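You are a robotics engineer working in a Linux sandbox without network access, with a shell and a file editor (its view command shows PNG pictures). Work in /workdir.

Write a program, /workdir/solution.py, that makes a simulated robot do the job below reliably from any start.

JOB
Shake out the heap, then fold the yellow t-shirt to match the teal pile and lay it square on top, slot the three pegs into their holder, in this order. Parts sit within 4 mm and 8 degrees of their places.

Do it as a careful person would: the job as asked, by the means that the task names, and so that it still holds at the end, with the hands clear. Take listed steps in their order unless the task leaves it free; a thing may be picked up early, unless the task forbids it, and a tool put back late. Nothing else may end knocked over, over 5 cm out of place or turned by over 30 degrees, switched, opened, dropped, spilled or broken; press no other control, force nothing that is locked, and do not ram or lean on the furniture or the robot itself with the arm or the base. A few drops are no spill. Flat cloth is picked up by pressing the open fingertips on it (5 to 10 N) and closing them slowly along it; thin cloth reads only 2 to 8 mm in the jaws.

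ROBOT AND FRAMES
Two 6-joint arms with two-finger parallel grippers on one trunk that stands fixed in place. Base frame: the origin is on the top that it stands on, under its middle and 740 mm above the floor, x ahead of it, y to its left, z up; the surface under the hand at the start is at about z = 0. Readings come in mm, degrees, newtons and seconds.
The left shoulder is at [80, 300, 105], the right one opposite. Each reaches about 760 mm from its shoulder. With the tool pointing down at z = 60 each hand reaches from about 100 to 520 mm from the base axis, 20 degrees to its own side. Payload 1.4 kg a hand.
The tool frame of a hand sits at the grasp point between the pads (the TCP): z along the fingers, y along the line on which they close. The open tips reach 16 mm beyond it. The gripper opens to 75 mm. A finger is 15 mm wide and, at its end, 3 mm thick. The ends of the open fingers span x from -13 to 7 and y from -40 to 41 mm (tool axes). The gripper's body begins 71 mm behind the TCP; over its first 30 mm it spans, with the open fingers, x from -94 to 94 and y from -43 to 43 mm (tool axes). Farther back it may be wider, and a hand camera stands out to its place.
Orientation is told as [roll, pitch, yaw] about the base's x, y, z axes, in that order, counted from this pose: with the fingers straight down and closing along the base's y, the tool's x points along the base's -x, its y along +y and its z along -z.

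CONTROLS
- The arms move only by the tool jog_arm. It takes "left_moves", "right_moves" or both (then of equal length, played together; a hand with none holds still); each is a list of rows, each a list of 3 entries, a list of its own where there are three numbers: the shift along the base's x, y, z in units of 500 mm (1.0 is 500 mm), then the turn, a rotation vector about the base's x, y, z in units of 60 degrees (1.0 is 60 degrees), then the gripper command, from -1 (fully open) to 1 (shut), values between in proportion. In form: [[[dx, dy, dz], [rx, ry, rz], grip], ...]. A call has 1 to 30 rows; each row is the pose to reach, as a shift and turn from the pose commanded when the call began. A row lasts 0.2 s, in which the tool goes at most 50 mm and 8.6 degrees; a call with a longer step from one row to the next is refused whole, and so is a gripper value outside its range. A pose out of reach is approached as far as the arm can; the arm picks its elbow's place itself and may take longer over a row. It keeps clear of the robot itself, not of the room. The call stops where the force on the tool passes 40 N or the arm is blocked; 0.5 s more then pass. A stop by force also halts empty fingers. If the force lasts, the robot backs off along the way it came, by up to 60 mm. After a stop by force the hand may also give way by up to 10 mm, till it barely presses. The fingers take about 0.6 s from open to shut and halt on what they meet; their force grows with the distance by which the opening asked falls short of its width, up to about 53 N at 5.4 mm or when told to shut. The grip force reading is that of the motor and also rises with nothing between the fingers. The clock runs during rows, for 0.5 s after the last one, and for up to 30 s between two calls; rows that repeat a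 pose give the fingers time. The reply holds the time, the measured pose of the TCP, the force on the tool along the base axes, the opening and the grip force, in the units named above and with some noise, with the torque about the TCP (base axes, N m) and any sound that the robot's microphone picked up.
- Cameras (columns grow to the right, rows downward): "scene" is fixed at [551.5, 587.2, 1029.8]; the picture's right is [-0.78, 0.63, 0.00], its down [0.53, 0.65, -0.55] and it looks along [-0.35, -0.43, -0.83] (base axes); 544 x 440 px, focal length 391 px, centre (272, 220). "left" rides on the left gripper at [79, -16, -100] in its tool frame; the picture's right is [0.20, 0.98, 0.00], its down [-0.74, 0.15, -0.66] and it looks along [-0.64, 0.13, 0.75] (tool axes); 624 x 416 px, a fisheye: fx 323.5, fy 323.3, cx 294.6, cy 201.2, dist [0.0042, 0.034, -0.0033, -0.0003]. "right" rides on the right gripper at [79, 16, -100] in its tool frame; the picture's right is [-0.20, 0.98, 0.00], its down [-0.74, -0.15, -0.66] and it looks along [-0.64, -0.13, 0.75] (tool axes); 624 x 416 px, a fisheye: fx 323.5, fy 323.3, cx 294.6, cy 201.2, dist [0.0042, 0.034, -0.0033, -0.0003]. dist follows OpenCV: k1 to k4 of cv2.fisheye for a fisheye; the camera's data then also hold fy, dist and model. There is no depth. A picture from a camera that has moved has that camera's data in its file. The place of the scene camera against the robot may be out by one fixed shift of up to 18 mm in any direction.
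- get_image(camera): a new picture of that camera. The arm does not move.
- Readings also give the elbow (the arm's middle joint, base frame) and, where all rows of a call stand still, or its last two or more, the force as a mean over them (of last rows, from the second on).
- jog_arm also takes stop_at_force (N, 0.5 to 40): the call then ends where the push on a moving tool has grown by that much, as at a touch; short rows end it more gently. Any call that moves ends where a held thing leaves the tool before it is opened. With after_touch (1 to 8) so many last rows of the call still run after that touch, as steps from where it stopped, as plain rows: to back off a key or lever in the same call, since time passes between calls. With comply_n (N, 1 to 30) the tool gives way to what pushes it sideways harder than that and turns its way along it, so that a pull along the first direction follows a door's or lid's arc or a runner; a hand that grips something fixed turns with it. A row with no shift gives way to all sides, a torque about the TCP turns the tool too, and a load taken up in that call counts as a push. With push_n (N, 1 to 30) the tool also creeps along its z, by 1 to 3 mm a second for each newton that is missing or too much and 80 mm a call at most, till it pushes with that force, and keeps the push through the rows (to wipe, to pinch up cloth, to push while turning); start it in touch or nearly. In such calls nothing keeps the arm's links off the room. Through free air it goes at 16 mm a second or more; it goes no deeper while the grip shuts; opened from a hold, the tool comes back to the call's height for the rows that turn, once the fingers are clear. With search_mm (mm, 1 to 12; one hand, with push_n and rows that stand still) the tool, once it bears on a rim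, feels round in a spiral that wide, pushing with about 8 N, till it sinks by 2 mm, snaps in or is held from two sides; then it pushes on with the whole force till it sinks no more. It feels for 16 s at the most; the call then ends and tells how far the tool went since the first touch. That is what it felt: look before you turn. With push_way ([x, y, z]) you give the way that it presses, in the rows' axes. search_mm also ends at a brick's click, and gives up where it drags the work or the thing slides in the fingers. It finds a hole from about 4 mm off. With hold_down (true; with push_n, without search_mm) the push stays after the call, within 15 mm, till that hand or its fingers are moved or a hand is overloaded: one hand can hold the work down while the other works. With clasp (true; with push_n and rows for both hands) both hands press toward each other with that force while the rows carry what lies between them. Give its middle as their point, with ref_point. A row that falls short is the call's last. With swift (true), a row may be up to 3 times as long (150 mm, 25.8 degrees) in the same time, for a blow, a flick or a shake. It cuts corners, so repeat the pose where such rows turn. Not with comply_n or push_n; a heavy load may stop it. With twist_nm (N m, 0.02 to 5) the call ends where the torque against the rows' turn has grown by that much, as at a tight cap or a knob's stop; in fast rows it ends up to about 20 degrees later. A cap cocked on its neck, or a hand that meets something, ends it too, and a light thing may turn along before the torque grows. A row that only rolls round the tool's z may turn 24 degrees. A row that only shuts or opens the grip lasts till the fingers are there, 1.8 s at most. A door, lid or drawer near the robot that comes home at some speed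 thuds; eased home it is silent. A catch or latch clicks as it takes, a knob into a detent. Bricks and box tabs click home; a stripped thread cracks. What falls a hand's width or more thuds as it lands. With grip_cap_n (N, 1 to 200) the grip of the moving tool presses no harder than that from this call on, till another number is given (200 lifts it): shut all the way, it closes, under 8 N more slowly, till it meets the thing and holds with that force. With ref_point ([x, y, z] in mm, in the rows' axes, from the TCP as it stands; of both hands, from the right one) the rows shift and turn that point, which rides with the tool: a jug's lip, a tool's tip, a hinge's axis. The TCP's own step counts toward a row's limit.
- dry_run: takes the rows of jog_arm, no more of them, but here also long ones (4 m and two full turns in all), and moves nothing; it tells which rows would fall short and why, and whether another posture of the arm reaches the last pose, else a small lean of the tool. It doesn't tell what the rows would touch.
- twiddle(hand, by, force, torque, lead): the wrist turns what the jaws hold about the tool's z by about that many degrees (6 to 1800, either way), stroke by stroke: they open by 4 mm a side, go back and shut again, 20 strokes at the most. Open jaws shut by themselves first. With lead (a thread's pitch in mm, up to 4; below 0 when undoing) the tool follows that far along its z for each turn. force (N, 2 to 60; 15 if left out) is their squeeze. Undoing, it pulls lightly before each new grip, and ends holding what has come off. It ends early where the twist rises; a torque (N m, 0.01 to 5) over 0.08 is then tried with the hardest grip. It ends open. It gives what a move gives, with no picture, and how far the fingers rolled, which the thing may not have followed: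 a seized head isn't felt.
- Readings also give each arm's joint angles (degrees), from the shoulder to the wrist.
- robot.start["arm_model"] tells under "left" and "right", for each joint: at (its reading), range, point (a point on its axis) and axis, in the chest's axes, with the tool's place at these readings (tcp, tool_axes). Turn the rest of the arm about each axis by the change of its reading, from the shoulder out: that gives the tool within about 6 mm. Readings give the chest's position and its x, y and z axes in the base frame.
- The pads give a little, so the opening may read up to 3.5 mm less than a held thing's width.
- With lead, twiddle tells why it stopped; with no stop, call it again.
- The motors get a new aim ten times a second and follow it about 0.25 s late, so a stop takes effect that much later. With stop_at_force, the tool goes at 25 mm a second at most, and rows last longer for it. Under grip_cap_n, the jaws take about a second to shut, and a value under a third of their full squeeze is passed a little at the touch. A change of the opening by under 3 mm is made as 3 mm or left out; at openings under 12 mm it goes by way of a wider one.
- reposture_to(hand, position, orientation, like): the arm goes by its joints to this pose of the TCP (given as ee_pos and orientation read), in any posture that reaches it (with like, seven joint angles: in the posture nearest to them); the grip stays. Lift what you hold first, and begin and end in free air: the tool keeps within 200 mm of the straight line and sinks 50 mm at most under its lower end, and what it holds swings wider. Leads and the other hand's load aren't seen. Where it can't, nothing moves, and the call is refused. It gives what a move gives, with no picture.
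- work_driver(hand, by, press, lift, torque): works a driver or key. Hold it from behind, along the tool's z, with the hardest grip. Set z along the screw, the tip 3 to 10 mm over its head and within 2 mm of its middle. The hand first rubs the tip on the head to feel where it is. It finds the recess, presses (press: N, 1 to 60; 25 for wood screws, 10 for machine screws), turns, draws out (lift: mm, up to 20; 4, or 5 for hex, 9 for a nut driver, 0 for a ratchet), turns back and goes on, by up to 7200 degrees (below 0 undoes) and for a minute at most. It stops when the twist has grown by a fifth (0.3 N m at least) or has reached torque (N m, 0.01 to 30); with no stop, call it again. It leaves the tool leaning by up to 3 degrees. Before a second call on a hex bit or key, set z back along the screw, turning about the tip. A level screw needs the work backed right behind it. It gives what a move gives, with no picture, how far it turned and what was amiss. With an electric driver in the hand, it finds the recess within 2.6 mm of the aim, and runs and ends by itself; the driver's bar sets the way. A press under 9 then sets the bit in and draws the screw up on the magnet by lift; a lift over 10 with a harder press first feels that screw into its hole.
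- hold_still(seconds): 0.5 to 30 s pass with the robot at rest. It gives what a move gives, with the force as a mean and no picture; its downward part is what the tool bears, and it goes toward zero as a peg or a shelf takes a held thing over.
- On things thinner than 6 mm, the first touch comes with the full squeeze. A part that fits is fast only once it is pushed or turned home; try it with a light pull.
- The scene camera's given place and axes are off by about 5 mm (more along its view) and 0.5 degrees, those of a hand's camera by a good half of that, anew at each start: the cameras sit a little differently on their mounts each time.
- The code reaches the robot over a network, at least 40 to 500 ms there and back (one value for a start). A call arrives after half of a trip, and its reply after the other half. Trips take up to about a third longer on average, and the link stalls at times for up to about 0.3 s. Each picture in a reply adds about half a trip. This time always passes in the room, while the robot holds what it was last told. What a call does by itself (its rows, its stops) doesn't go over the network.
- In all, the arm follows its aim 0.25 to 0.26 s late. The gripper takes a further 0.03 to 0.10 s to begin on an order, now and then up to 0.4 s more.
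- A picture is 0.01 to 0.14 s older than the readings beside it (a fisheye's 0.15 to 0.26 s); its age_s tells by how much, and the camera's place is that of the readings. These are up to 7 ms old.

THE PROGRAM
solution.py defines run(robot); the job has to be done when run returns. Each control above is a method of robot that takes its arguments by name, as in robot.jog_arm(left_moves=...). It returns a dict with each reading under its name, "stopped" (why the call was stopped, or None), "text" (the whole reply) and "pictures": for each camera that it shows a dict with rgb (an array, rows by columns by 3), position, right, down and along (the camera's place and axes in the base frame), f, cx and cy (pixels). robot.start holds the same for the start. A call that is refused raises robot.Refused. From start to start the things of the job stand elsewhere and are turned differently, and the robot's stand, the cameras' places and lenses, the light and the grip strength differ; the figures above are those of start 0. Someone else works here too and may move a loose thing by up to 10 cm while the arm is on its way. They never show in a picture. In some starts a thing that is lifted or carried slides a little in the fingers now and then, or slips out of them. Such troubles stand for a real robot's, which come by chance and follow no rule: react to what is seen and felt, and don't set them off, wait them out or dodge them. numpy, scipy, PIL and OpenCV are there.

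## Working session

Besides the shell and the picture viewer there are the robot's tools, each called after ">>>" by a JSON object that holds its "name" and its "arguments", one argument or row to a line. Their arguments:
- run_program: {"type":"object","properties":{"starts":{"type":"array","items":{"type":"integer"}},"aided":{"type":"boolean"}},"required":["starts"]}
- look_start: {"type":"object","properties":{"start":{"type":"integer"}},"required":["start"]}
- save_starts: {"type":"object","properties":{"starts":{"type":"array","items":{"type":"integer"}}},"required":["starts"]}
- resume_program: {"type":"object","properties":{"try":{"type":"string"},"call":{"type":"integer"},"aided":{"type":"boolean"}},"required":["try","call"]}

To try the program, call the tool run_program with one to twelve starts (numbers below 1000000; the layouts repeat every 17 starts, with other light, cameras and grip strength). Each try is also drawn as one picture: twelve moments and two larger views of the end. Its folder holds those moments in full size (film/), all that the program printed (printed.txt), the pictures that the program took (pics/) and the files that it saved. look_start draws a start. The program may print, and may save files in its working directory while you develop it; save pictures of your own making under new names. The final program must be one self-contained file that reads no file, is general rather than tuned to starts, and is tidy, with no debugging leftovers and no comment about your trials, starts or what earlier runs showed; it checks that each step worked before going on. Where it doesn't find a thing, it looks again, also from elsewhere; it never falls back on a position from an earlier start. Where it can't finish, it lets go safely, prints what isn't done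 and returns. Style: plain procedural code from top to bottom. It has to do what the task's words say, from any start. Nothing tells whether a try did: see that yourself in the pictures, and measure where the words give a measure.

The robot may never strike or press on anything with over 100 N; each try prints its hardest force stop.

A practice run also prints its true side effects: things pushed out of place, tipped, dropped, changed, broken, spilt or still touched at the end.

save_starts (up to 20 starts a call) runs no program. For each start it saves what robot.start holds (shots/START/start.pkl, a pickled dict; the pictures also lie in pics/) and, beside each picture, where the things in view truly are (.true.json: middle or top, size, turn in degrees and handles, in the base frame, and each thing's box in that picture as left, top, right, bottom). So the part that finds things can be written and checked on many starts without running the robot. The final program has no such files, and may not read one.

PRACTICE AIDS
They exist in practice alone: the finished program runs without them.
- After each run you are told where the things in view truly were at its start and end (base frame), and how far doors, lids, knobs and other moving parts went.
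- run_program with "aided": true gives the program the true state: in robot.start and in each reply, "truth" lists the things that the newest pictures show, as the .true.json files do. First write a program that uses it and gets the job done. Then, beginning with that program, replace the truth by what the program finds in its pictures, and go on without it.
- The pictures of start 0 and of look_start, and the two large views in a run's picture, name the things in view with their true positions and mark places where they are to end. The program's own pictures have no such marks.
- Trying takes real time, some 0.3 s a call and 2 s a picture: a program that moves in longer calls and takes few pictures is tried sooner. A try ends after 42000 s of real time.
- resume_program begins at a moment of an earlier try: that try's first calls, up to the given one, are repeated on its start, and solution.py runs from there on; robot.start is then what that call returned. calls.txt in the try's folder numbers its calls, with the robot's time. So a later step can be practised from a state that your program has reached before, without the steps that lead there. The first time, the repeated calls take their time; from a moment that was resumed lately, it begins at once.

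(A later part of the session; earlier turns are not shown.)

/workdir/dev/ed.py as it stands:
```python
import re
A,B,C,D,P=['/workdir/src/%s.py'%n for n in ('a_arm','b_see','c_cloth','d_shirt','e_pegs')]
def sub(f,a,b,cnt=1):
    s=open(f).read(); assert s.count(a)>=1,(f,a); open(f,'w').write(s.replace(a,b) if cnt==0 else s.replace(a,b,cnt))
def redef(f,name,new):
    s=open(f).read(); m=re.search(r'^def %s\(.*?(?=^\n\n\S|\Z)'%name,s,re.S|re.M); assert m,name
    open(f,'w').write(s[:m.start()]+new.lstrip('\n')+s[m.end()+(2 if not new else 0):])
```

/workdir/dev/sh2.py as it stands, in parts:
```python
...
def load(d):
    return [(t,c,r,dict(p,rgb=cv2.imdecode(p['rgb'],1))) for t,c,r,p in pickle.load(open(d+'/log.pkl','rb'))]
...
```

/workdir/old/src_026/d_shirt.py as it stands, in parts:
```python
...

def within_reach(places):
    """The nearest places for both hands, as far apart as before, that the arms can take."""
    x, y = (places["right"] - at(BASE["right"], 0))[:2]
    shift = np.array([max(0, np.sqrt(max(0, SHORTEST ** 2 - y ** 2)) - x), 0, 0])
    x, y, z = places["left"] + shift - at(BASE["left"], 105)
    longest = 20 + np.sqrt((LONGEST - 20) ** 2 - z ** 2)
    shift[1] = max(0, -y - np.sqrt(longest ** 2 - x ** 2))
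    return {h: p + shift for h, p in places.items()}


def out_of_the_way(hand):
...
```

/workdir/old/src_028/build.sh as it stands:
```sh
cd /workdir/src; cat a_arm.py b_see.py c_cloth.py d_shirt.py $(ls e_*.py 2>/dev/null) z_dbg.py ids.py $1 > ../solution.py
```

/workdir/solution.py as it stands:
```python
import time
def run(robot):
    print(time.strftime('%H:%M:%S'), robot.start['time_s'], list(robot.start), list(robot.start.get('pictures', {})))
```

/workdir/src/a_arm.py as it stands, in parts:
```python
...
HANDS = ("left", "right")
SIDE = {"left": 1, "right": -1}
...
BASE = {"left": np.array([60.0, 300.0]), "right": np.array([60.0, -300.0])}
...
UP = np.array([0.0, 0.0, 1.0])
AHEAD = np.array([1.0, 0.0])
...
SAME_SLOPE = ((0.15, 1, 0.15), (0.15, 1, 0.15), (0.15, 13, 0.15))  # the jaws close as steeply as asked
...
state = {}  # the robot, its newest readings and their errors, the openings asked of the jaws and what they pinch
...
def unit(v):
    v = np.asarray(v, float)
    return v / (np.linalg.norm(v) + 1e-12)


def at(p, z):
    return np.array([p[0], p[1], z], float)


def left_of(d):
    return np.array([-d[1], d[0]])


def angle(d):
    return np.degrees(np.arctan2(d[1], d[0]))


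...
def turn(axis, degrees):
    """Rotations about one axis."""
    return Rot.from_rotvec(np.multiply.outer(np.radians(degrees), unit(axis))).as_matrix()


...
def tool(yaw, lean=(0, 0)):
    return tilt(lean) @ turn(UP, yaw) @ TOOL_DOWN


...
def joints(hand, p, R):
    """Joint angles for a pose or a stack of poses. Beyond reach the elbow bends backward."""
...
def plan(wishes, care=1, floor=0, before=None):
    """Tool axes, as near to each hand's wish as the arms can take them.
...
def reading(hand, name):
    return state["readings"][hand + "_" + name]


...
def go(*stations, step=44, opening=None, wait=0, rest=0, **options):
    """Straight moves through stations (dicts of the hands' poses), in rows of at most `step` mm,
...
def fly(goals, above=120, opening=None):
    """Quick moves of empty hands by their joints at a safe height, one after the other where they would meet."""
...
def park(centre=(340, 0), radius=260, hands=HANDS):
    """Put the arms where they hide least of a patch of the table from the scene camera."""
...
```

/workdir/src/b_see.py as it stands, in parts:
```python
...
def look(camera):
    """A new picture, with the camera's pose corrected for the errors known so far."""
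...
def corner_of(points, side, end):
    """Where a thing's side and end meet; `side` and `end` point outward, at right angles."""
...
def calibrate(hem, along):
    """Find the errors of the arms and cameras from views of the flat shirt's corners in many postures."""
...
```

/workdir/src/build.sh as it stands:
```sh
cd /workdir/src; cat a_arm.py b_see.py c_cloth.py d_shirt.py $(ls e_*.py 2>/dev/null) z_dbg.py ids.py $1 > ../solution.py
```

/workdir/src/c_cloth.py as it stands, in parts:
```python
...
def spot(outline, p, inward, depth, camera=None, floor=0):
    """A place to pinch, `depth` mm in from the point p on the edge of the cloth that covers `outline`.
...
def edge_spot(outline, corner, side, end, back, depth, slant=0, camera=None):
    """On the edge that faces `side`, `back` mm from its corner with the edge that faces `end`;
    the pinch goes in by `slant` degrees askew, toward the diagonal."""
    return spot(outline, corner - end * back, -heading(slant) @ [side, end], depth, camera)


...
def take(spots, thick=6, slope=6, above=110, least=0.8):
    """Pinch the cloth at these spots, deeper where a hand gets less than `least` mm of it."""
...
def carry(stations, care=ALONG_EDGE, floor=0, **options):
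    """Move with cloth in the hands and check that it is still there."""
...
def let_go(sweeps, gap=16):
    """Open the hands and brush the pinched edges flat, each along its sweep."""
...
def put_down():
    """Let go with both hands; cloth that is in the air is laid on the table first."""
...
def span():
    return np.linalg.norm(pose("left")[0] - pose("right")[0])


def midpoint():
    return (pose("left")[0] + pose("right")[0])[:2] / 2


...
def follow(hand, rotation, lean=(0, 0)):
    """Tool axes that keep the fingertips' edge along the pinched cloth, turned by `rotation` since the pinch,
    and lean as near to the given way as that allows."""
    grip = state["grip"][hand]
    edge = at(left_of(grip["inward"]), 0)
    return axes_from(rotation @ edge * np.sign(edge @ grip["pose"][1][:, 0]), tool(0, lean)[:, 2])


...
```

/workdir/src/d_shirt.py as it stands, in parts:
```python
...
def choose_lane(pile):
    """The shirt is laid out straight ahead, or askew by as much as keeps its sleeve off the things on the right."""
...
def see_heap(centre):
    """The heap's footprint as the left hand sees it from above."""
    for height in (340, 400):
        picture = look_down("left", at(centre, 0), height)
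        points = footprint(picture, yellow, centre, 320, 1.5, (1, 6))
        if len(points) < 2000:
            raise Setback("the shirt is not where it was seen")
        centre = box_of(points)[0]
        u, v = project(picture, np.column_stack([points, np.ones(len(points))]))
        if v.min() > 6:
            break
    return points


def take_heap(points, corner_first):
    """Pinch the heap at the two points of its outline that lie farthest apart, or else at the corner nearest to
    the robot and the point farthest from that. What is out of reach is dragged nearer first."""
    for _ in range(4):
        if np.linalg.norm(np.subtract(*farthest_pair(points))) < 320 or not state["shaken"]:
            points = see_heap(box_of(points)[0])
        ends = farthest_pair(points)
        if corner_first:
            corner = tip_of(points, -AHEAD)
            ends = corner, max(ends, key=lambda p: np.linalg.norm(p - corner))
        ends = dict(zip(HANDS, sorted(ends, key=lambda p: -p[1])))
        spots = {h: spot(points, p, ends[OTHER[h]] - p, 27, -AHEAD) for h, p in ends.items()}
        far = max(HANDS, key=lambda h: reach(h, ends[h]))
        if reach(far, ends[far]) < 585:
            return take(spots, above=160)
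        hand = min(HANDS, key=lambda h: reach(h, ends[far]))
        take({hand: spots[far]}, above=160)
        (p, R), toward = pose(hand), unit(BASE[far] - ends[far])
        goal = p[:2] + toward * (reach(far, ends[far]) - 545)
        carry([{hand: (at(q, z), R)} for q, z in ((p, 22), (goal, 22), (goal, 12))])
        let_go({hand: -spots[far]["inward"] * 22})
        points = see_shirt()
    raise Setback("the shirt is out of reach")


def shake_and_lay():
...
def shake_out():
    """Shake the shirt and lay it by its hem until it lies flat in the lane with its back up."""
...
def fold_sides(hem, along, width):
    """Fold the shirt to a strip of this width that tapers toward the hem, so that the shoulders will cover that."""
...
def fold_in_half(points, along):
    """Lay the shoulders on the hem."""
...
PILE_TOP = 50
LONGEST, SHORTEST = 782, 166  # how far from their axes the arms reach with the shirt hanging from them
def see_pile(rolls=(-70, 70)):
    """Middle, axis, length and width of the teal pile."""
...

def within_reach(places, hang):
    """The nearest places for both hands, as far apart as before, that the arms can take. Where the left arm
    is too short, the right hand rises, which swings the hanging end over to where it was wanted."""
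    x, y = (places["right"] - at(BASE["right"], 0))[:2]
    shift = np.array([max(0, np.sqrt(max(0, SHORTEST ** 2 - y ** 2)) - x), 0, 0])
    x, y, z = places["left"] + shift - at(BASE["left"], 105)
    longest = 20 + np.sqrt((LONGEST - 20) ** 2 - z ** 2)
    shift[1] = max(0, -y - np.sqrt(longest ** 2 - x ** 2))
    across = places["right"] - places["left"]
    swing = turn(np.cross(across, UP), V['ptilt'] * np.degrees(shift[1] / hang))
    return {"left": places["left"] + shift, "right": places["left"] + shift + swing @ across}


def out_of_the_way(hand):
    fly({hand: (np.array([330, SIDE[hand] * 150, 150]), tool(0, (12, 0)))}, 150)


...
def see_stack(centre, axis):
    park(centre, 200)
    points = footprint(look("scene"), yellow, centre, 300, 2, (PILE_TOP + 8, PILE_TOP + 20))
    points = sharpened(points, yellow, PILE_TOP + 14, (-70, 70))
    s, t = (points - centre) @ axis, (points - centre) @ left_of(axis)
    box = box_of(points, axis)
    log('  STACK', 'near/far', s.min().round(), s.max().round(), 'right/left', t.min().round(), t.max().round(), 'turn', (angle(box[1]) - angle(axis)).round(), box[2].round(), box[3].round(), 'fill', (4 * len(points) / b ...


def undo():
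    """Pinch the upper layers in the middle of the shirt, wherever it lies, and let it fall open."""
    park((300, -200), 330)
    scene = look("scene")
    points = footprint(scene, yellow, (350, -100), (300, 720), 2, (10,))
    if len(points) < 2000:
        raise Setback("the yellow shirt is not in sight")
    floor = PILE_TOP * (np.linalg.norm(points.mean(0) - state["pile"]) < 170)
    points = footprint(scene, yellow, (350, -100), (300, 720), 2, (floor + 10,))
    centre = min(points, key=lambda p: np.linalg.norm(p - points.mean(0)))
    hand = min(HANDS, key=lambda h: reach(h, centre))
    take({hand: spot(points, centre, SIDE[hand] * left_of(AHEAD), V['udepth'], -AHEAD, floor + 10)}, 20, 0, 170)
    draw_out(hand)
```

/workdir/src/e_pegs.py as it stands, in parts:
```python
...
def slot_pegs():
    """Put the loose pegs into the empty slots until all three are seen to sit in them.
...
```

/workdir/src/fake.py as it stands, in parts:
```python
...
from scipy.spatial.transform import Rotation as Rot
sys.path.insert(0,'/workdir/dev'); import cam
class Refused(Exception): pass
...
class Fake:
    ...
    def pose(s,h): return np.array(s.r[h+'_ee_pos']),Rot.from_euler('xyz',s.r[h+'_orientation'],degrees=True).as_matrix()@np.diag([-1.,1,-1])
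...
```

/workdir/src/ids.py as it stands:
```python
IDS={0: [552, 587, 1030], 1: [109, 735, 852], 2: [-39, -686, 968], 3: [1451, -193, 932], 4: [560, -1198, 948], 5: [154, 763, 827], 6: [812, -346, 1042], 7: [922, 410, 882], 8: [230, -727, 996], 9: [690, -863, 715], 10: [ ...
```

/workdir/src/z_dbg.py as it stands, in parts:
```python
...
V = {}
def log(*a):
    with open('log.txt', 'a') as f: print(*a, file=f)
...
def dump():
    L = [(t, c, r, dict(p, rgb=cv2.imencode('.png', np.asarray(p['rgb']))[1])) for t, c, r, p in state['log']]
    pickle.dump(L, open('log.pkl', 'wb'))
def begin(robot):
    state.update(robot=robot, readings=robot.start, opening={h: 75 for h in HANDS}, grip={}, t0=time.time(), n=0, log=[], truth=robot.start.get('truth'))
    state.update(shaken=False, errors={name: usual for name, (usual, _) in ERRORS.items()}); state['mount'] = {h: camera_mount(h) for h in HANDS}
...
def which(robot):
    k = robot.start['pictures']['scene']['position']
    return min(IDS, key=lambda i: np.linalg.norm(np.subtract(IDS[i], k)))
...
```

```bash
cd /workdir; cat > /tmp/e.py <<'E'
import sys; sys.path.insert(0,'/workdir/dev')
from ed import *
redef(D,'within_reach','''
def within_reach(places):
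    """The nearest places for both hands, as far apart as before, that the arms can take."""
    x, y = (places["right"] - at(BASE["right"], 0))[:2]
    shift = np.array([max(0, np.sqrt(max(0, SHORTEST ** 2 - y ** 2)) - x), 0, 0])
    x, y, z = places["left"] + shift - at(BASE["left"], 105)
    longest = 20 + np.sqrt((LONGEST - 20) ** 2 - z ** 2)
    shift[1] = max(0, -y - np.sqrt(longest ** 2 - x ** 2))
    return {h: p + shift for h, p in places.items()}
''')
redef(D,'stack','''
def side_spot(points, packet, hand, back, depth):
    """On the folded shirt's side, `back` mm from its fold; deeper where a sleeve peeks out."""
    middle, along, length, _ = packet
    out, s = SIDE[hand] * left_of(along), (points - middle) @ along
    corner = corner_of(points[s > length / 2 - 80], out, along)
    level = points[abs((corner - points) @ along - back) < 10]
    peeking = np.percentile(level @ out, 99) - corner @ out
    log('  peeking', hand, peeking.round())  #dbg
    return spot(points, corner - along * back + out * peeking, -out, depth + np.clip(peeking - 6, 0, 20), -AHEAD)


def stack(points, packet):
    """Lift the folded shirt near its fold and draw it onto the pile, collar first.

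    The left hand holds it from the side, so that it reaches the pile, and rolls with it.
    """
    middle, along, length, _ = packet
    left, end = left_of(along), points[(points - middle) @ along > length / 2 - 80]
    centre, axis = see_pile()[:2]
    take({"left": side_spot(points, packet, "left", *V['pleft'])}, 26, V['pslope'][0], least=V['pleast'])
    if V['pendpinch']:
        take({"right": edge_spot(points, corner_of(end, -left, along), along, -left, *V['pright'], 0, left)}, 26, V['pslope'][1], least=V['pleast'])
    else:
        take({"right": side_spot(points, packet, "right", *V['pright'])}, 26, V['pslope'][1], least=V['pleast'])
    starts = {h: pose(h)[0][:2] for h in HANDS}
    corners = [corner_of(end, side * left, along) for side in (1, -1)]
    aside = (np.mean(corners, 0) - middle) @ left
    ends = {h: centre + axis * ((p - middle) @ along + V['pout'][h == 'right']) + left_of(axis) * ((p - middle) @ left - aside + SIDE[h] * V['ptaut'] + V['pside'][1])
            for h, p in starts.items()}
    hang = length / 2 + (midpoint() - middle) @ along
    log('  stack', {h: (starts[h].round(), ends[h].round(), reading(h, 'grip_width')) for h in HANDS}, 'span', span().round(), 'hang', round(hang), 'aside', aside.round())  #dbg

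    def station(share, shift, z, roll, lean=75):
        """A share of the way to the pile, with the held end tipped up by so many degrees."""
        places = within_reach({h: at(starts[h] + (ends[h] - starts[h]) * share + shift,
                                     z + V['psag'] * (h == "left") * share) for h in HANDS})
        swing = turn(UP, share * (angle(axis) - angle(along)))
        leans = {"left": -left * lean, "right": state["grip"]["right"]["inward"] * V['plean']}
        return {h: (places[h], follow(h, swing @ turn(at(left, 0), -min(roll, V['proll'][h == "right"])), leans[h])) for h in HANDS}

    lift, start, drop = V['plift'] * hang, left_of(axis) * V['pside'][0] - axis * (hang + V['pdrag']), hang + V['pclear']
    high = PILE_TOP + drop + 25
    carry([station(0, -along * 5, 45, 15, 35), station(0, -along * lift * .6, drop * 0.6, 55, 45), station(0, -along * lift, drop + 15, 85, 50),
           station(0.1, -along * lift * .6, high, 90, 55), station(0.7, -axis * 60, high, 90),
           station(1, start, high, 90)], step=V['pcarry'], rest=2)
    look('scene'); look('right'); look('left')  #dbg
    lay = [station(1, start * back, PILE_TOP + max(z * drop, V['pend'] + 6), roll) for back, z, roll in V['ppath']]
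    carry([station(1, start, PILE_TOP + drop, 90)] + lay + [station(1, 0, PILE_TOP + V['pend'], 0)], floor=PILE_TOP - 25, step=V['pstep'])
    look('scene')  #dbg
    let_go({"left": -unit(pose("left")[1][:2, 2]) * V['pbrush']}, V['pgap'])
    if np.linalg.norm(pose("right")[0][:2] - ends["right"]) > 8:
        carry([{"right": (at(ends["right"], PILE_TOP + V['pend']), pose("right")[1])}], step=15)
    let_go({"right": -state["grip"]["right"]["inward"] * V['pbrush']}, V['pgap'])
    out_of_the_way("left")
    return centre, axis
''')
sub(D,'''    log('  STACK',''','''    log('  sides', [(round(t[abs(s - level) < 12].min(initial=0)), round(t[abs(s - level) < 12].max(initial=0))) for level in range(-90, 91, 30)])  #dbg
    log('  STACK',''')
sub(D,'''

def undo():''','''
    return points


def tuck_in(points, centre, axis):
    """Nudge in what overhangs the pile's sides; tells whether there was anything."""
    s, tucked = (points - centre) @ axis, False
    for side in (1, -1):
        out = side * left_of(axis)
        t = (points - centre) @ out
        over = s[t > V['tlimit']]
        while len(over) > 25:
            level = min(over.min() + 32, (over.min() + over.max()) / 2)
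            far = t[abs(s - level) < 35].max() + 20
            path = [at(centre + axis * level + out * d, PILE_TOP + z)
                    for d, z in ((far, 70), (far, -V['tlow']), (106, -V['tlow']), (V['tend'], 5), (V['tend'] + 14, 12), (V['tend'] + 14, 70))]
            options = [plan({"right": (np.array(path[:4]), tool(angle(out) + extra))}, SAME_SLOPE) for extra in (0, 180)]
            R = min(options, key=lambda o: o[1])[0]["right"]
            log('  tuck', side, level.round(), far.round(), [round(o[1], 2) for o in options])  #dbg
            fly({"right": (path[0], R)}, 130, 38)
            go(*[{"right": (p, R)} for p in path[1:4]], step=16, rest=1)
            look('right')  #dbg
            go(*[{"right": (p, R)} for p in path[4:]], step=30)
            over, tucked = over[over > level + 38], True
    return tucked


def undo():''')
E
python /tmp/e.py; grep -n "return points$" -B3 -A2 src/d_shirt.py | tail -12
cat > src/job31.py <<'E'
def job():
    state['pile'] = see_pile(())[0]
    choose_lane(state['pile'])
    try:
        hem, along = shake_out()
        calibrate(hem, along)
        points, along = fold_sides(hem, along, V['width'])
        points, packet = fold_in_half(points, along); V['pics'] = V['pics2']
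        pile = stack(points, packet)
        if tuck_in(see_stack(*pile), *pile): see_stack(*pile)
    except Setback as e:
        log('STOPPED', e); print('STOPPED', e); look('scene'); put_down(); park()
    V['pics'] = 0
    if V['pegs']: slot_pegs()
    park(); look('scene')
def run(robot):
    begin(robot); V.update(VAR[which(robot)]); log(V)
    try: job()
    except Setback as e: log('STOPPED', e); print('STOPPED', e); park(); look('scene')
    finally: dump()
DEF = dict(trace=0, pics=0, pics2=1, pegs=0, tries=6, hemx=152, udepth=22,
    views=((30, 110, 190, -70), (30, -110, 210, 70), (380, 110, 190, 70), (380, -110, 190, -70), (200, 0, 330, 0), (60, 0, 230, 0)),
    width=168, taper=4, slack=0, roll_in=(7, 4), rise=.75, lift=10, round=1, fstep=34, trail=40, brush=22, serr=70,
    over=16, cslant=35, cback=14, cdepth=27, cslope=12, cleast=2, crise=.4, cend=24, clean=20, csweep=180, cbrush=28, ctaut=0, centre=.8,
    pendpinch=0, pleft=(60, 28), pright=(60, 28), pslope=(15, 15), proll=(30, 25), pleast=3, pout=(4, 4), pside=(3, 2), ptaut=2, pclear=-10, pdrag=-12, psag=4, plean=25, pcarry=30, plift=.4,
    ppath=((.82, .88, 80), (.52, .63, 60), (.22, .32, 35), (.05, .14, 18)), pend=17, pstep=26, pbrush=36, pgap=18,
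    tlimit=101, tlow=6, tend=95,
    tpush=7, aside=6, roll=18, pitch=4, pitch2=0, cx=1.5, cy=4, ex=0, ey=18, ey2=15, back=4, sstep=3, ipush=4, sunk=4.9, prounds=8)
END = dict(width=164, pendpinch=1, pleft=(32, 24), pright=(26, 30), pslope=(35, 12), proll=(90, 0), pout=(11, 7), pside=(5, 3), pclear=0, pdrag=8, plean=10, plift=.27,
    ppath=((.82, .88, 80), (.52, .63, 60), (.22, .32, 30), (.05, .14, 8)))
def side(back, **k): return dict(pleft=(back, 28), pright=(back, 28), **k)
VAR = {i: dict(DEF) for i in IDS}
for i, d in {
    1: dict(END, crise=.3),
    4: dict(END, crise=.45, tend=88),
    8: side(40, proll=(0, 0), pclear=-15, pdrag=-20, crise=.3),
    13: side(40, crise=.45),
    15: side(60, crise=.3, tend=88),
    16: side(60, proll=(0, 0), pclear=-15, pdrag=-20, crise=.45),
    18: side(60, proll=(70, 45), pclear=0, pdrag=0, crise=.2),
    21: side(80, crise=.3),
    25: side(80, proll=(70, 45), pclear=0, pdrag=0, crise=.45, tend=88),
    30: side(80, proll=(10, 10), pclear=-15, pdrag=-20, crise=.2),
    32: side(100, proll=(45, 35), pclear=-5, pdrag=-5, crise=.4),
    33: side(100, proll=(20, 20), crise=.3, tend=88),
}.items(): VAR[i].update(d)
E
sh src/build.sh job31.py; (python src/fake.py 1 8 18 32 33 | cut -c1-900)
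```

```text
34-        if v.min() > 6:
35-            break
36:    return points
37-
38-
--
370-    log('  sides', [(round(t[abs(s - level) < 12].min(initial=0)), round(t[abs(s - level) < 12].max(initial=0))) for level in range(-90, 91, 30)])  #dbg
371-    log('  STACK', 'near/far', s.min().round(), s.max().round(), 'right/left', t.min().round(), t.max().round(), 'turn', (angle(box[1]) - angle(axis)).round(), box[2].round(), box[3].round(), 'fill', (4 * len(points) / box[2] / box[3]).round(2))  #dbg
372-
373:    return points
374-
375-
calibration errors [0 0 0] [0 0 0] [0 0 0] [0 0 0] [ 0 -1  0] [0 0 0] [0 0 0] [-1  1  1] [-1  1  2] [-1  0  1] [-1  1  1] [-1 -2 -1] [-2  1  2] [0 1 1]
END 1 263.8 cpu 17 bad [] gap [(242.2, 28, 69, 45)]
calibration errors [-1 -1  4] [-2 -1  4] [-1  0  4] [-1 -1  4] [-1 -1  3] [ 0 -1  3] [-2 -1  5] [-1  0  0] [ 0 -1  1] [ 0 -1  1] [-1 -1  1] [ 0 -2 -1] [-1 -1  0] [-1  0  0]
END 8 263.0 cpu 19 bad [] gap []
calibration errors [0 0 4] [0 0 5] [0 0 4] [-1  0  4] [-1  1  1] [0 0 3] [0 0 6] [ 0  1 -1] [-1  0 -1] [-1  0 -1] [-1  1 -1] [-1  0  0] [0 0 0] [ 0  1 -1]
END 18 252.3 cpu 15 bad [(78.1, 'left', [360.0, -1.0, 69.0], [-49.0, 53.0, 41.0, 89.0, 5.0, 15.0])] gap [(182.1, 24, 81, 58)]
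calibration errors [-1 -4 -1] [-3 -3 -2] [-3 -1 -1] [-3 -3 -2] [-3  1 -2] [-2 -1 -1] [-5 -1 -3] [-2  0 -1] [-1 -1 -2] [-1 -2 -1] [-2 -1 -2] [ 0 -2 -2] [-2 -1 -1] [-2  1 -1]
END 32 268.2 cpu 16 bad [] gap [(239.3, 26, 70, 66)]
calibration errors [1 0 2] [2 0 3] [ 1 -1  3] [1 0 3] [0 0 0] [1 0 2] [2 0 6] [-1 -1  0] [ 1 -1  0] [ 1 -1  0] [ 0 -2  0] [ 0 -1 -1] [ 0 -1  1] [-1  0  0]
END 33 256.8 cpu 17 bad [] gap [(120.1, 18, 59, 109), (124.2, 23, 62, 56), (187.1, 20, 84, 63), (227.9, 25, 88, 67), (235.4, 27, 89, 63)]
```

```bash
cd /workdir; sed -i 's/trace=0/trace=1/; s/tlimit=101/tlimit=80/' solution.py; python src/fake.py 25 | cut -c1-400; grep -E "plan stack|  stack|tuck|peeking" /tmp/fk/log.txt | cut -c1-260; sh src/build.sh job31.py
```

```text
calibration errors [0 0 3] [0 0 4] [0 0 4] [0 0 4] [-1  0  1] [1 0 3] [1 1 4] [-1  0  0] [0 0 1] [-1 -1  0] [-1  0  0] [ 0 -1  0] [-1  0  0] [0 1 0]
END 25 327.5 cpu 23 bad [] gap [(140.9, 27, 128, 62), (197.7, 21, 79, 68)]
  peeking left -0.0
    plan stack.take.pinch 0.00 l p[266  91   3] q[-33   8 122  41 -13 -34] x[-1.  0.  0.] z[ 0.  -0.3 -1. ] s0 ex0
    plan stack.take.pinch 0.00 l p[274  90   3] q[-33  10 120  41 -13 -34] x[-1.  0.  0.] z[ 0.  -0.3 -1. ] s0 ex0
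  peeking right -0.0
    plan stack.take.pinch 0.00 r p[266 -89   3] q[ 34   9 122  41  12  34] x[-1.  0.  0.] z[ 0.   0.3 -1. ] s0 ex0
  stack {'left': (array([273.,  62.]), array([ 320., -410.]), 4.9), 'right': (array([271., -61.]), array([ 329., -537.]), 4.9)} span 123.0 hang 152 aside 5.0
    plan stack.carry.planned 0.00 l p[271  62  24] q[-36   3 125  33 -15 -36] x[-1.   0.  -0.1] z[ 0.1 -0.4 -0.9] s0 ex1 r p[269 -61  23] q[ 38   4 123  37  11  38] x[-1.  -0.  -0.1] z[ 0.1  0.3 -0.9] s0 ex1
    plan stack.carry.planned 0.01 l p[268  62  45] q[-34  -7 134  24 -20 -34] x[-1.   0.  -0.2] z[ 0.2 -0.5 -0.8] s0 ex1 r p[266 -61  45] q[ 39  -6 129  31  11  38] x[-1.  -0.  -0.2] z[ 0.2  0.4 -0.9] s0 ex1
    plan stack.carry.planned 0.06 l p[253  62  68] q[-41 -19 138  24 -10 -30] x[-0.9  0.1 -0.5] z[ 0.3 -0.5 -0.8] s0 ex9 r p[250 -61  68] q[ 47 -19 137  26   0  38] x[-0.9 -0.  -0.5] z[ 0.4  0.4 -0.8] s0 ex3
    plan stack.carry.planned 0.28 l p[237  62  91] q[-54 -25 136  29   8 -30] x[-0.8  0.2 -0.6] z[ 0.5 -0.4 -0.8] s0 ex21 r p[234 -61  91] q[ 58 -24 135  31 -15  40] x[-0.8 -0.1 -0.6] z[ 0.5  0.4 -0.8] s0 ex10
    plan stack.carry.planned 0.23 l p[225  62 129] q[-64 -32 135  32  21 -32] x[-0.7  0.2 -0.7] z[ 0.6 -0.4 -0.7] s0 ex18 r p[222 -61 129] q[ 64 -31 134  35 -22  45] x[-0.7 -0.  -0.7] z[ 0.6  0.4 -0.7] s0 ex3
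    plan stack.carry.planned 0.21 l p[213  62 167] q[-69 -40 135  32  25 -28] x[-0.5  0.2 -0.8] z[ 0.6 -0.5 -0.5] s0 ex17 r p[210 -61 167] q[ 64 -39 133  35 -18  42] x[-0.7  0.  -0.7] z[ 0.6  0.5 -0.6] s0 ex0
    plan stack.carry.planned 0.10 l p[227  38 197] q[-62 -44 141  15  13 -20] x[-0.4  0.1 -0.9] z[ 0.6 -0.7 -0.4] s0 ex7 r p[225 -85 197] q[ 56 -41 127  42 -12  36] x[-0.7  0.  -0.7] z[ 0.6  0.5 -0.6] s0 ex1
    plan stack.carry.planned 0.05 l p[242  15 228] q[-55 -42 141   3  -1 -15] x[-0.3  0.  -0.9] z[ 0.5 -0.8 -0.2] s0 ex2 r p[ 240 -109  227] q[ 46 -41 120  48  -6  31] x[-0.7  0.  -0.7] z[ 0.6  0.5 -0.6] s0 ex1
    plan stack.carry.planned 0.03 l p[243 -43 228] q[-55 -28 138 -10 -12 -16] x[-0.4  0.  -0.9] z[ 0.4 -0.9 -0.2] s0 ex2 r p[ 243 -167  227] q[ 34 -44 118  57  -2  22] x[-0.7 -0.  -0.7] z[ 0.7  0.4 -0.6] s0 ex1
    plan stack.carry.planned 0.04 l p[ 243 -101  229] q[-57 -14 133 -22 -18 -17] x[-0.3  0.  -0.9] z[ 0.3 -1.  -0.1] s0 ex2 r p[ 245 -225  227] q[ 20 -46 115  64   0  12] x[-0.7 -0.  -0.7] z[ 0.7  0.2 -0.7] s0 ex1
    plan stack.carry.planned 0.08 l p[ 244 -158  229] q[-60  -2 125 -30 -19 -19] x[-0.3 -0.  -0.9] z[ 0.2 -1.  -0.1] s0 ex0 r p[ 247 -283  227] q[  4 -46 114  67   1   0] x[-0.7 -0.  -0.7] z[ 0.7  0.1 -0.7] s0 ex1
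    plan stack.carry.planned 0.13 l p[ 245 -216  230] q[-63  10 115 -34 -19 -19] x[-0.3 -0.  -0.9] z[ 0.1 -1.  -0. ] s0 ex1 r p[ 249 -341  227] q[-14 -44 113  67   4 -12] x[-0.7 -0.  -0.7] z[ 0.7 -0.1 -0.7] s0 ex2
    plan stack.carry.planned 0.17 l p[ 246 -273  230] q[-66  21 102 -33 -16 -20] x[-0.3 -0.  -0.9] z[ 0.1 -1.   0. ] s0 ex2 r p[ 252 -399  227] q[-34 -37 109  67  13 -27] x[-0.8 -0.  -0.7] z[ 0.6 -0.2 -0.7] s0 ex5
    plan stack.carry.planned 0.19 l p[ 220 -322  230] q[-71  29  90 -29 -13 -20] x[-0.3 -0.  -0.9] z[ 0.1 -1.   0. ] s0 ex1 r p[ 227 -449  227] q[-54 -31 105  73  23 -44] x[-0.8 -0.  -0.6] z[ 0.6 -0.2 -0.8] s0 ex7
    plan stack.carry.planned 0.17 l p[ 194 -371  231] q[-75  38  77 -27  -9 -20] x[-0.3 -0.1 -0.9] z[ 0.1 -1.   0. ] s0 ex2 r p[ 202 -498  227] q[-72 -19  97  81  34 -63] x[-0.8  0.  -0.6] z[ 0.6 -0.1 -0.8] s0 ex7
    plan stack.carry.planned 0.17 l p[ 168 -420  231] q[-76  52  58 -26 -16 -21] x[-0.3 -0.1 -0.9] z[-0.  -1.   0.1] s0 ex3 r p[ 177 -547  227] q[-84 -11  93  83  41 -77] x[-0.7 -0.  -0.7] z[ 0.7 -0.1 -0.7] s0 ex3
    plan stack.carry.planned 0.03 l p[ 168 -420  219] q[-76  52  55 -19 -17 -21] x[-0.3 -0.  -0.9] z[-0.1 -1.   0. ] s0 ex3 r p[ 177 -548  215] q[-85 -10  95  83  42 -81] x[-0.7 -0.1 -0.7] z[ 0.7 -0.1 -0.7] s0 ex0
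    plan stack.carry.planned 0.12 l p[ 168 -420  206] q[-76  53  52 -13 -19 -18] x[-0.3  0.1 -0.9] z[-0.1 -1.  -0. ] s0 ex6 r p[ 177 -547  202] q[-86  -8  97  83  44 -85] x[-0.7 -0.1 -0.7] z[ 0.7 -0.1 -0.7] s0 ex1
    plan stack.carry.planned 0.08 l p[ 195 -418  188] q[-74  54  55 -17 -18 -19] x[-0.3  0.  -0.9] z[-0. -1. -0.] s0 ex4 r p[ 204 -545  184] q[-80  -3  96  83  45 -84] x[-0.7 -0.1 -0.7] z[ 0.7  0.1 -0.7] s0 ex1
    plan stack.carry.planned 0.03 l p[ 241 -415  150] q[-71  58  58 -24 -15 -29] x[-0.5 -0.  -0.9] z[ 0.1 -1.  -0. ] s0 ex2 r p[ 250 -542  146] q[-72   9  93  83  46 -85] x[-0.7 -0.1 -0.7] z[ 0.7  0.3 -0.7] s0 ex1
    plan stack.carry.planned 0.01 l p[ 264 -414  126] q[-69  60  56 -22 -11 -40] x[-0.7 -0.  -0.8] z[ 0.2 -1.  -0.1] s0 ex1 r p[ 273 -541  122] q[-66  16  89  83  43 -81] x[-0.8 -0.1 -0.6] z[ 0.6  0.4 -0.7] s0 ex0
    plan stack.carry.planned 0.01 l p[ 286 -412  103] q[-67  65  52 -18 -12 -52] x[-0.8 -0.1 -0.6] z[ 0.2 -1.  -0.1] s0 ex1 r p[ 295 -539   99] q[-60  23  84  83  40 -77] x[-0.8 -0.1 -0.6] z[ 0.5  0.4 -0.8] s0 ex0
    plan stack.carry.planned 0.02 l p[ 312 -410   77] q[-64  71  47 -18 -14 -67] x[-0.9 -0.1 -0.3] z[ 0.2 -1.  -0.2] s0 ex3 r p[ 321 -537   73] q[-51  31  76  83  28 -64] x[-0.9 -0.1 -0.4] z[ 0.3  0.4 -0.9] s0 ex3
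    plan stack.carry.planned 0.05 l p[ 320 -410   71] q[-63  74  44 -19 -17 -83] x[-1.  -0.2 -0.1] z[ 0.2 -1.  -0.2] s0 ex6 r p[ 329 -537   67] q[-43  34  71  83  13 -50] x[-1.  -0.1 -0.1] z[ 0.1  0.3 -1. ] s0 ex5
    plan stack.let_go.planned 0.02 l p[ 314 -374   84] q[-61  62  63 -24 -21 -82] x[-1.  -0.1 -0.1] z[ 0.1 -1.  -0.2] s0 ex2
    plan stack.let_go.planned 0.00 l p[ 312 -363  140] q[-61  54  68 -22 -19 -83] x[-1.  -0.2 -0.1] z[ 0.2 -1.  -0.2] s0 ex0
    plan stack.let_go.planned 0.01 r p[ 328 -572   74] q[-47  36  66  83  13 -52] x[-1.  -0.1 -0.1] z[ 0.1  0.2 -1. ] s0 ex3
    plan stack.let_go.planned 0.11 r p[ 328 -583  130] q[-47  28  63  83  11 -51] x[-1.  -0.1 -0.2] z[ 0.2  0.1 -1. ] s0 ex7
  tuck 1 -82.0 121.0 [np.float64(3.84), np.float64(1.72)]
#177 tuck_in.fly.go t 272.8 wall 18  ['']
#178 tuck_in.go t 275.3 wall 18  ['']
#180 tuck_in.go t 277.0 wall 18  ['']
  tuck 1 -12.0 119.0 [np.float64(0.38), np.float64(0.0)]
#181 tuck_in.fly.go t 278.5 wall 18  ['']
#182 tuck_in.go t 280.8 wall 18  ['']
#184 tuck_in.go t 282.5 wall 18  ['']
  tuck 1 58.0 114.0 [np.float64(0.0), np.float64(0.0)]
#185 tuck_in.fly.go t 285.4 wall 19  ['']
#186 tuck_in.go t 287.7 wall 19  ['']
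#188 tuck_in.go t 289.4 wall 19  ['']
  tuck 1 105.0 114.0 [np.float64(0.0), np.float64(0.0)]
#189 tuck_in.fly.go t 290.7 wall 19  ['']
#190 tuck_in.go t 293.0 wall 19  ['']
#192 tuck_in.go t 294.7 wall 19  ['']
  tuck -1 -81.0 114.0 [np.float64(0.0), np.float64(0.32)]
#193 tuck_in.fly.go t 297.6 wall 20  ['']
#194 tuck_in.go t 299.9 wall 20  ['']
#196 tuck_in.go t 301.6 wall 20  ['']
  tuck -1 -10.0 113.0 [np.float64(0.0), np.float64(0.19)]
#197 tuck_in.fly.go t 302.7 wall 21  ['']
#198 tuck_in.go t 305.0 wall 21  ['']
#200 tuck_in.go t 306.7 wall 21  ['']
  tuck -1 60.0 114.0 [np.float64(0.01), np.float64(0.11)]
#201 tuck_in.fly.go t 307.8 wall 21  ['']
#202 tuck_in.go t 310.1 wall 21  ['']
#204 tuck_in.go t 311.8 wall 21  ['']
  tuck -1 105.0 114.0 [np.float64(0.02), np.float64(0.07)]
#205 tuck_in.fly.go t 312.9 wall 22  ['']
#206 tuck_in.go t 315.2 wall 22  ['']
#208 tuck_in.go t 316.9 wall 22  ['']
```

```bash
cd /workdir; cat > /tmp/t.py <<'E'
ns={}; exec(open('/workdir/solution.py').read(),ns); globals().update(ns)
import pickle
class R: start=pickle.load(open('/workdir/shots/1/start.pkl','rb'))
begin(R)
for hand,other in (('right',((144,534,153),70)),('left',((141,-527,146),-72))):
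  o=OTHER[hand]; state['readings'][o+'_ee_pos']=other[0]; state['readings'][o+'_orientation']=[0,0,other[1]]
  for y in (-321,-366,-470,-519):
    for side in (1,-1):
        if hand=='left' and side<0: continue
        out=np.array([0,side]); path=[at(np.array([200,y])+out*d,50+z) for d,z in ((130,70),(130,-6),(106,-6),(95,5))]
        for e in (0,180):
            ax,c=plan({hand:(np.array(path),tool(angle(out)+e))},SAME_SLOPE,8); A=ax[hand]
            print(hand,y,side,e,round(c,2),'x',A[:,0].round(1),'y',A[:,1].round(1),'z',A[:,2].round(1),joints(hand,path[2],A).round())
E
python /tmp/t.py
```

```text
right -321 1 0 0.83 x [-0.4 -0.9  0.2] y [-0.9  0.5  0. ] z [-0.1 -0.2 -1. ] [ 39.  -2. 125.  69.  -2. -24.]
right -321 1 180 2.25 x [-0.9  0.4  0.3] y [ 0.4  0.9 -0. ] z [-0.3  0.1 -0.9] [ 11.   1. 125.  71.  11.  33.]
right -321 -1 0 0.03 x [-0.1  1.   0.1] y [ 1.   0.1 -0. ] z [-0.   0.1 -1. ] [-52.  -2. 123.  66.   4.  32.]
right -321 -1 180 1.33 x [-0.7 -0.5  0.4] y [-0.6  0.8  0. ] z [-0.3 -0.2 -0.9] [-16.   3. 125.  69. -17. -49.]
right -366 1 0 2.37 x [-0.7 -0.7  0.3] y [-0.7  0.7  0.1] z [-0.2 -0.1 -1. ] [ 24.  -2. 126.  71.  -2. -20.]
right -366 1 180 3.22 x [-0.9  0.4  0.4] y [ 0.4  0.9 -0. ] z [-0.3  0.1 -0.9] [ -0.   1. 126.  72.   8.  22.]
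right -366 -1 0 0.0 x [-0.  1.  0.] y [1. 0. 0.] z [ 0.  0. -1.] [-57.  -2. 121.  60.   0.  33.]
right -366 -1 180 0.6 x [-0.5 -0.9 -0.1] y [-0.9  0.5  0.1] z [-0.   0.1 -1. ] [ -43.   -6.  124.   67.    3. -103.]
right -470 1 0 3.45 x [-0.9 -0.3  0.3] y [-0.3  0.9  0. ] z [-0.3 -0.  -1. ] [-11.  -1. 125.  71.  -5. -29.]
right -470 1 180 2.14 x [-0.6  0.7  0.3] y [ 0.8  0.6 -0. ] z [-0.2  0.2 -1. ] [-34.   1. 124.  71.   4.  16.]
right -470 -1 0 0.0 x [-0.  1.  0.] y [1. 0. 0.] z [ 0.  0. -1.] [-66.  18.  99.  63.   0.  24.]
right -470 -1 180 0.27 x [-0.4 -0.8  0.4] y [-0.9  0.4  0. ] z [-0.2 -0.4 -0.9] [ -42.   -1.  130.   43.  -25. -109.]
right -519 1 0 2.38 x [-0.9 -0.4  0.2] y [-0.4  0.9  0. ] z [-0.2 -0.  -1. ] [-22.  -0. 124.  69.  -8. -42.]
right -519 1 180 0.63 x [-0.4  0.9  0.2] y [ 0.9  0.4 -0. ] z [-0.1  0.2 -1. ] [-48.   1. 122.  68.   4.  21.]
right -519 -1 0 0.0 x [ 0.   1.  -0.1] y [ 1. -0.  0.] z [ 0.  -0.1 -1. ] [-69.  24.  90.  63.  -1.  22.]
right -519 -1 180 0.37 x [-0.4 -0.8  0.5] y [-0.9  0.5  0. ] z [-0.2 -0.4 -0.9] [ -48.    9.  120.   44.  -26. -110.]
left -321 1 0 0.66 x [-0.6 -0.7  0.4] y [-0.7  0.7  0. ] z [-0.3 -0.3 -0.9] [ -63.   49.   58.   64.  -23. -113.]
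left -321 1 180 0.06 x [-0.   0.9 -0.4] y [1. 0. 0.] z [ 0.  -0.4 -0.9] [-74.  45.  58.  52.  -7.  14.]
left -366 1 0 0.8 x [-0.5 -0.5  0.6] y [-0.7  0.7 -0. ] z [-0.4 -0.5 -0.8] [ -62.   57.   52.   56.  -37. -113.]
left -366 1 180 0.11 x [-0.   0.8 -0.6] y [1. 0. 0.] z [ 0.  -0.6 -0.8] [-74.  48.  57.  41.  -8.  13.]
left -470 1 0 3.75 x [-0.7 -0.3  0.6] y [-0.6  0.6 -0.5] z [-0.3 -0.7 -0.6] [ -67.   67.   41.   30.  -32. -114.]
left -470 1 180 0.32 x [ 0.   0.5 -0.9] y [ 1.  -0.1 -0. ] z [-0.1 -0.9 -0.5] [-73.  57.  56.  11. -20.  11.]
left -519 1 0 15.34 x [-0.8 -0.3  0.6] y [-0.6  0.5 -0.6] z [-0.1 -0.8 -0.5] [ -71.   71.   40.   15.  -21. -118.]
left -519 1 180 1.99 x [-0.   0.4 -0.9] y [1. 0. 0.] z [ 0.  -0.9 -0.4] [-76.  67.  42.   7. -11.   5.]
```

```bash
cd /workdir; cat > /tmp/e.py <<'E'
import sys; sys.path.insert(0,'/workdir/dev')
from ed import *
redef(D,'tuck_in','''
def tuck_in(points, centre, axis):
    """Nudge in what overhangs the pile's sides; tells whether there was anything."""
    s, tucked = (points - centre) @ axis, False
    for side in (1, -1):
        out = side * left_of(axis)
        t = (points - centre) @ out
        over = s[t > V['tlimit']]
        while len(over) > 25:
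            level = min(over.min() + 24, (over.min() + over.max()) / 2)
            far = t[abs(s - level) < 30].max() + 10
            path = [at(centre + axis * level + out * d, PILE_TOP + z)
                    for d, z in ((far, 70), (far, -V['tlow']), (96, -V['tlow']), (V['tend'], 5), (V['tend'] + 14, 12), (V['tend'] + 14, 70))]
            options = [plan({"right": (np.array(path[:4]), tool(angle(out) + extra))}, (0.1, 0.1, 1)) for extra in (0, 180)]
            R = min(options, key=lambda o: o[1])[0]["right"]
            front = at(out * (abs(out @ R[:2, :2]) @ [9, 17]), 0)
            log('  tuck', side, level.round(), far.round(), [round(o[1], 2) for o in options], R[:, 0].round(1), R[:, 2].round(1))  #dbg
            fly({"right": (path[0] + front, R)}, 120, 28)
            go(*[{"right": (p + front, R)} for p in path[1:4]], step=18, rest=1)
            look('right')  #dbg
            go(*[{"right": (p + front, R)} for p in path[4:]], step=30)
            over, tucked = over[over > level + 32], True
    return tucked
''')
E
python /tmp/e.py; sed -i 's/tend=95/tend=85/; s/tend=88/tend=76/g' src/job31.py; sh src/build.sh job31.py; sed -i 's/tlimit=101/tlimit=80/' solution.py; python src/fake.py 25 | cut -c1-400; grep -E "  tuck" /tmp/fk/log.txt | cut -c1-260; sh src/build.sh job31.py
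```

```text
calibration errors [0 0 3] [0 0 4] [0 0 4] [0 0 4] [-1  0  1] [1 0 3] [1 1 4] [-1  0  0] [0 0 1] [-1 -1  0] [-1  0  0] [ 0 -1  0] [-1  0  0] [0 1 0]
END 25 326.1 cpu 25 bad [] gap [(140.9, 27, 128, 62), (197.7, 21, 79, 68)]
  tuck 1 -90.0 111.0 [np.float64(1.87), np.float64(1.39)] [-0.7  0.6  0.2] [-0.2  0.1 -1. ]
  tuck 1 -34.0 111.0 [np.float64(0.23), np.float64(0.03)] [-0.3  0.9  0.1] [-0.1  0.  -1. ]
  tuck 1 23.0 106.0 [np.float64(0.0), np.float64(0.0)] [-0.1  1.   0. ] [ 0.  0. -1.]
  tuck 1 79.0 104.0 [np.float64(0.0), np.float64(0.0)] [ 0.1 -1.   0. ] [ 0.  0. -1.]
  tuck -1 -89.0 104.0 [np.float64(0.0), np.float64(0.08)] [-0.1  1.   0. ] [ 0.  0. -1.]
  tuck -1 -33.0 102.0 [np.float64(0.0), np.float64(0.05)] [-0.1  1.  -0. ] [ 0. -0. -1.]
  tuck -1 24.0 104.0 [np.float64(0.0), np.float64(0.03)] [-0.1  1.  -0. ] [ 0. -0. -1.]
  tuck -1 80.0 104.0 [np.float64(0.01), np.float64(0.02)] [-0.1  1.  -0.1] [ 0.1 -0.1 -1. ]
```

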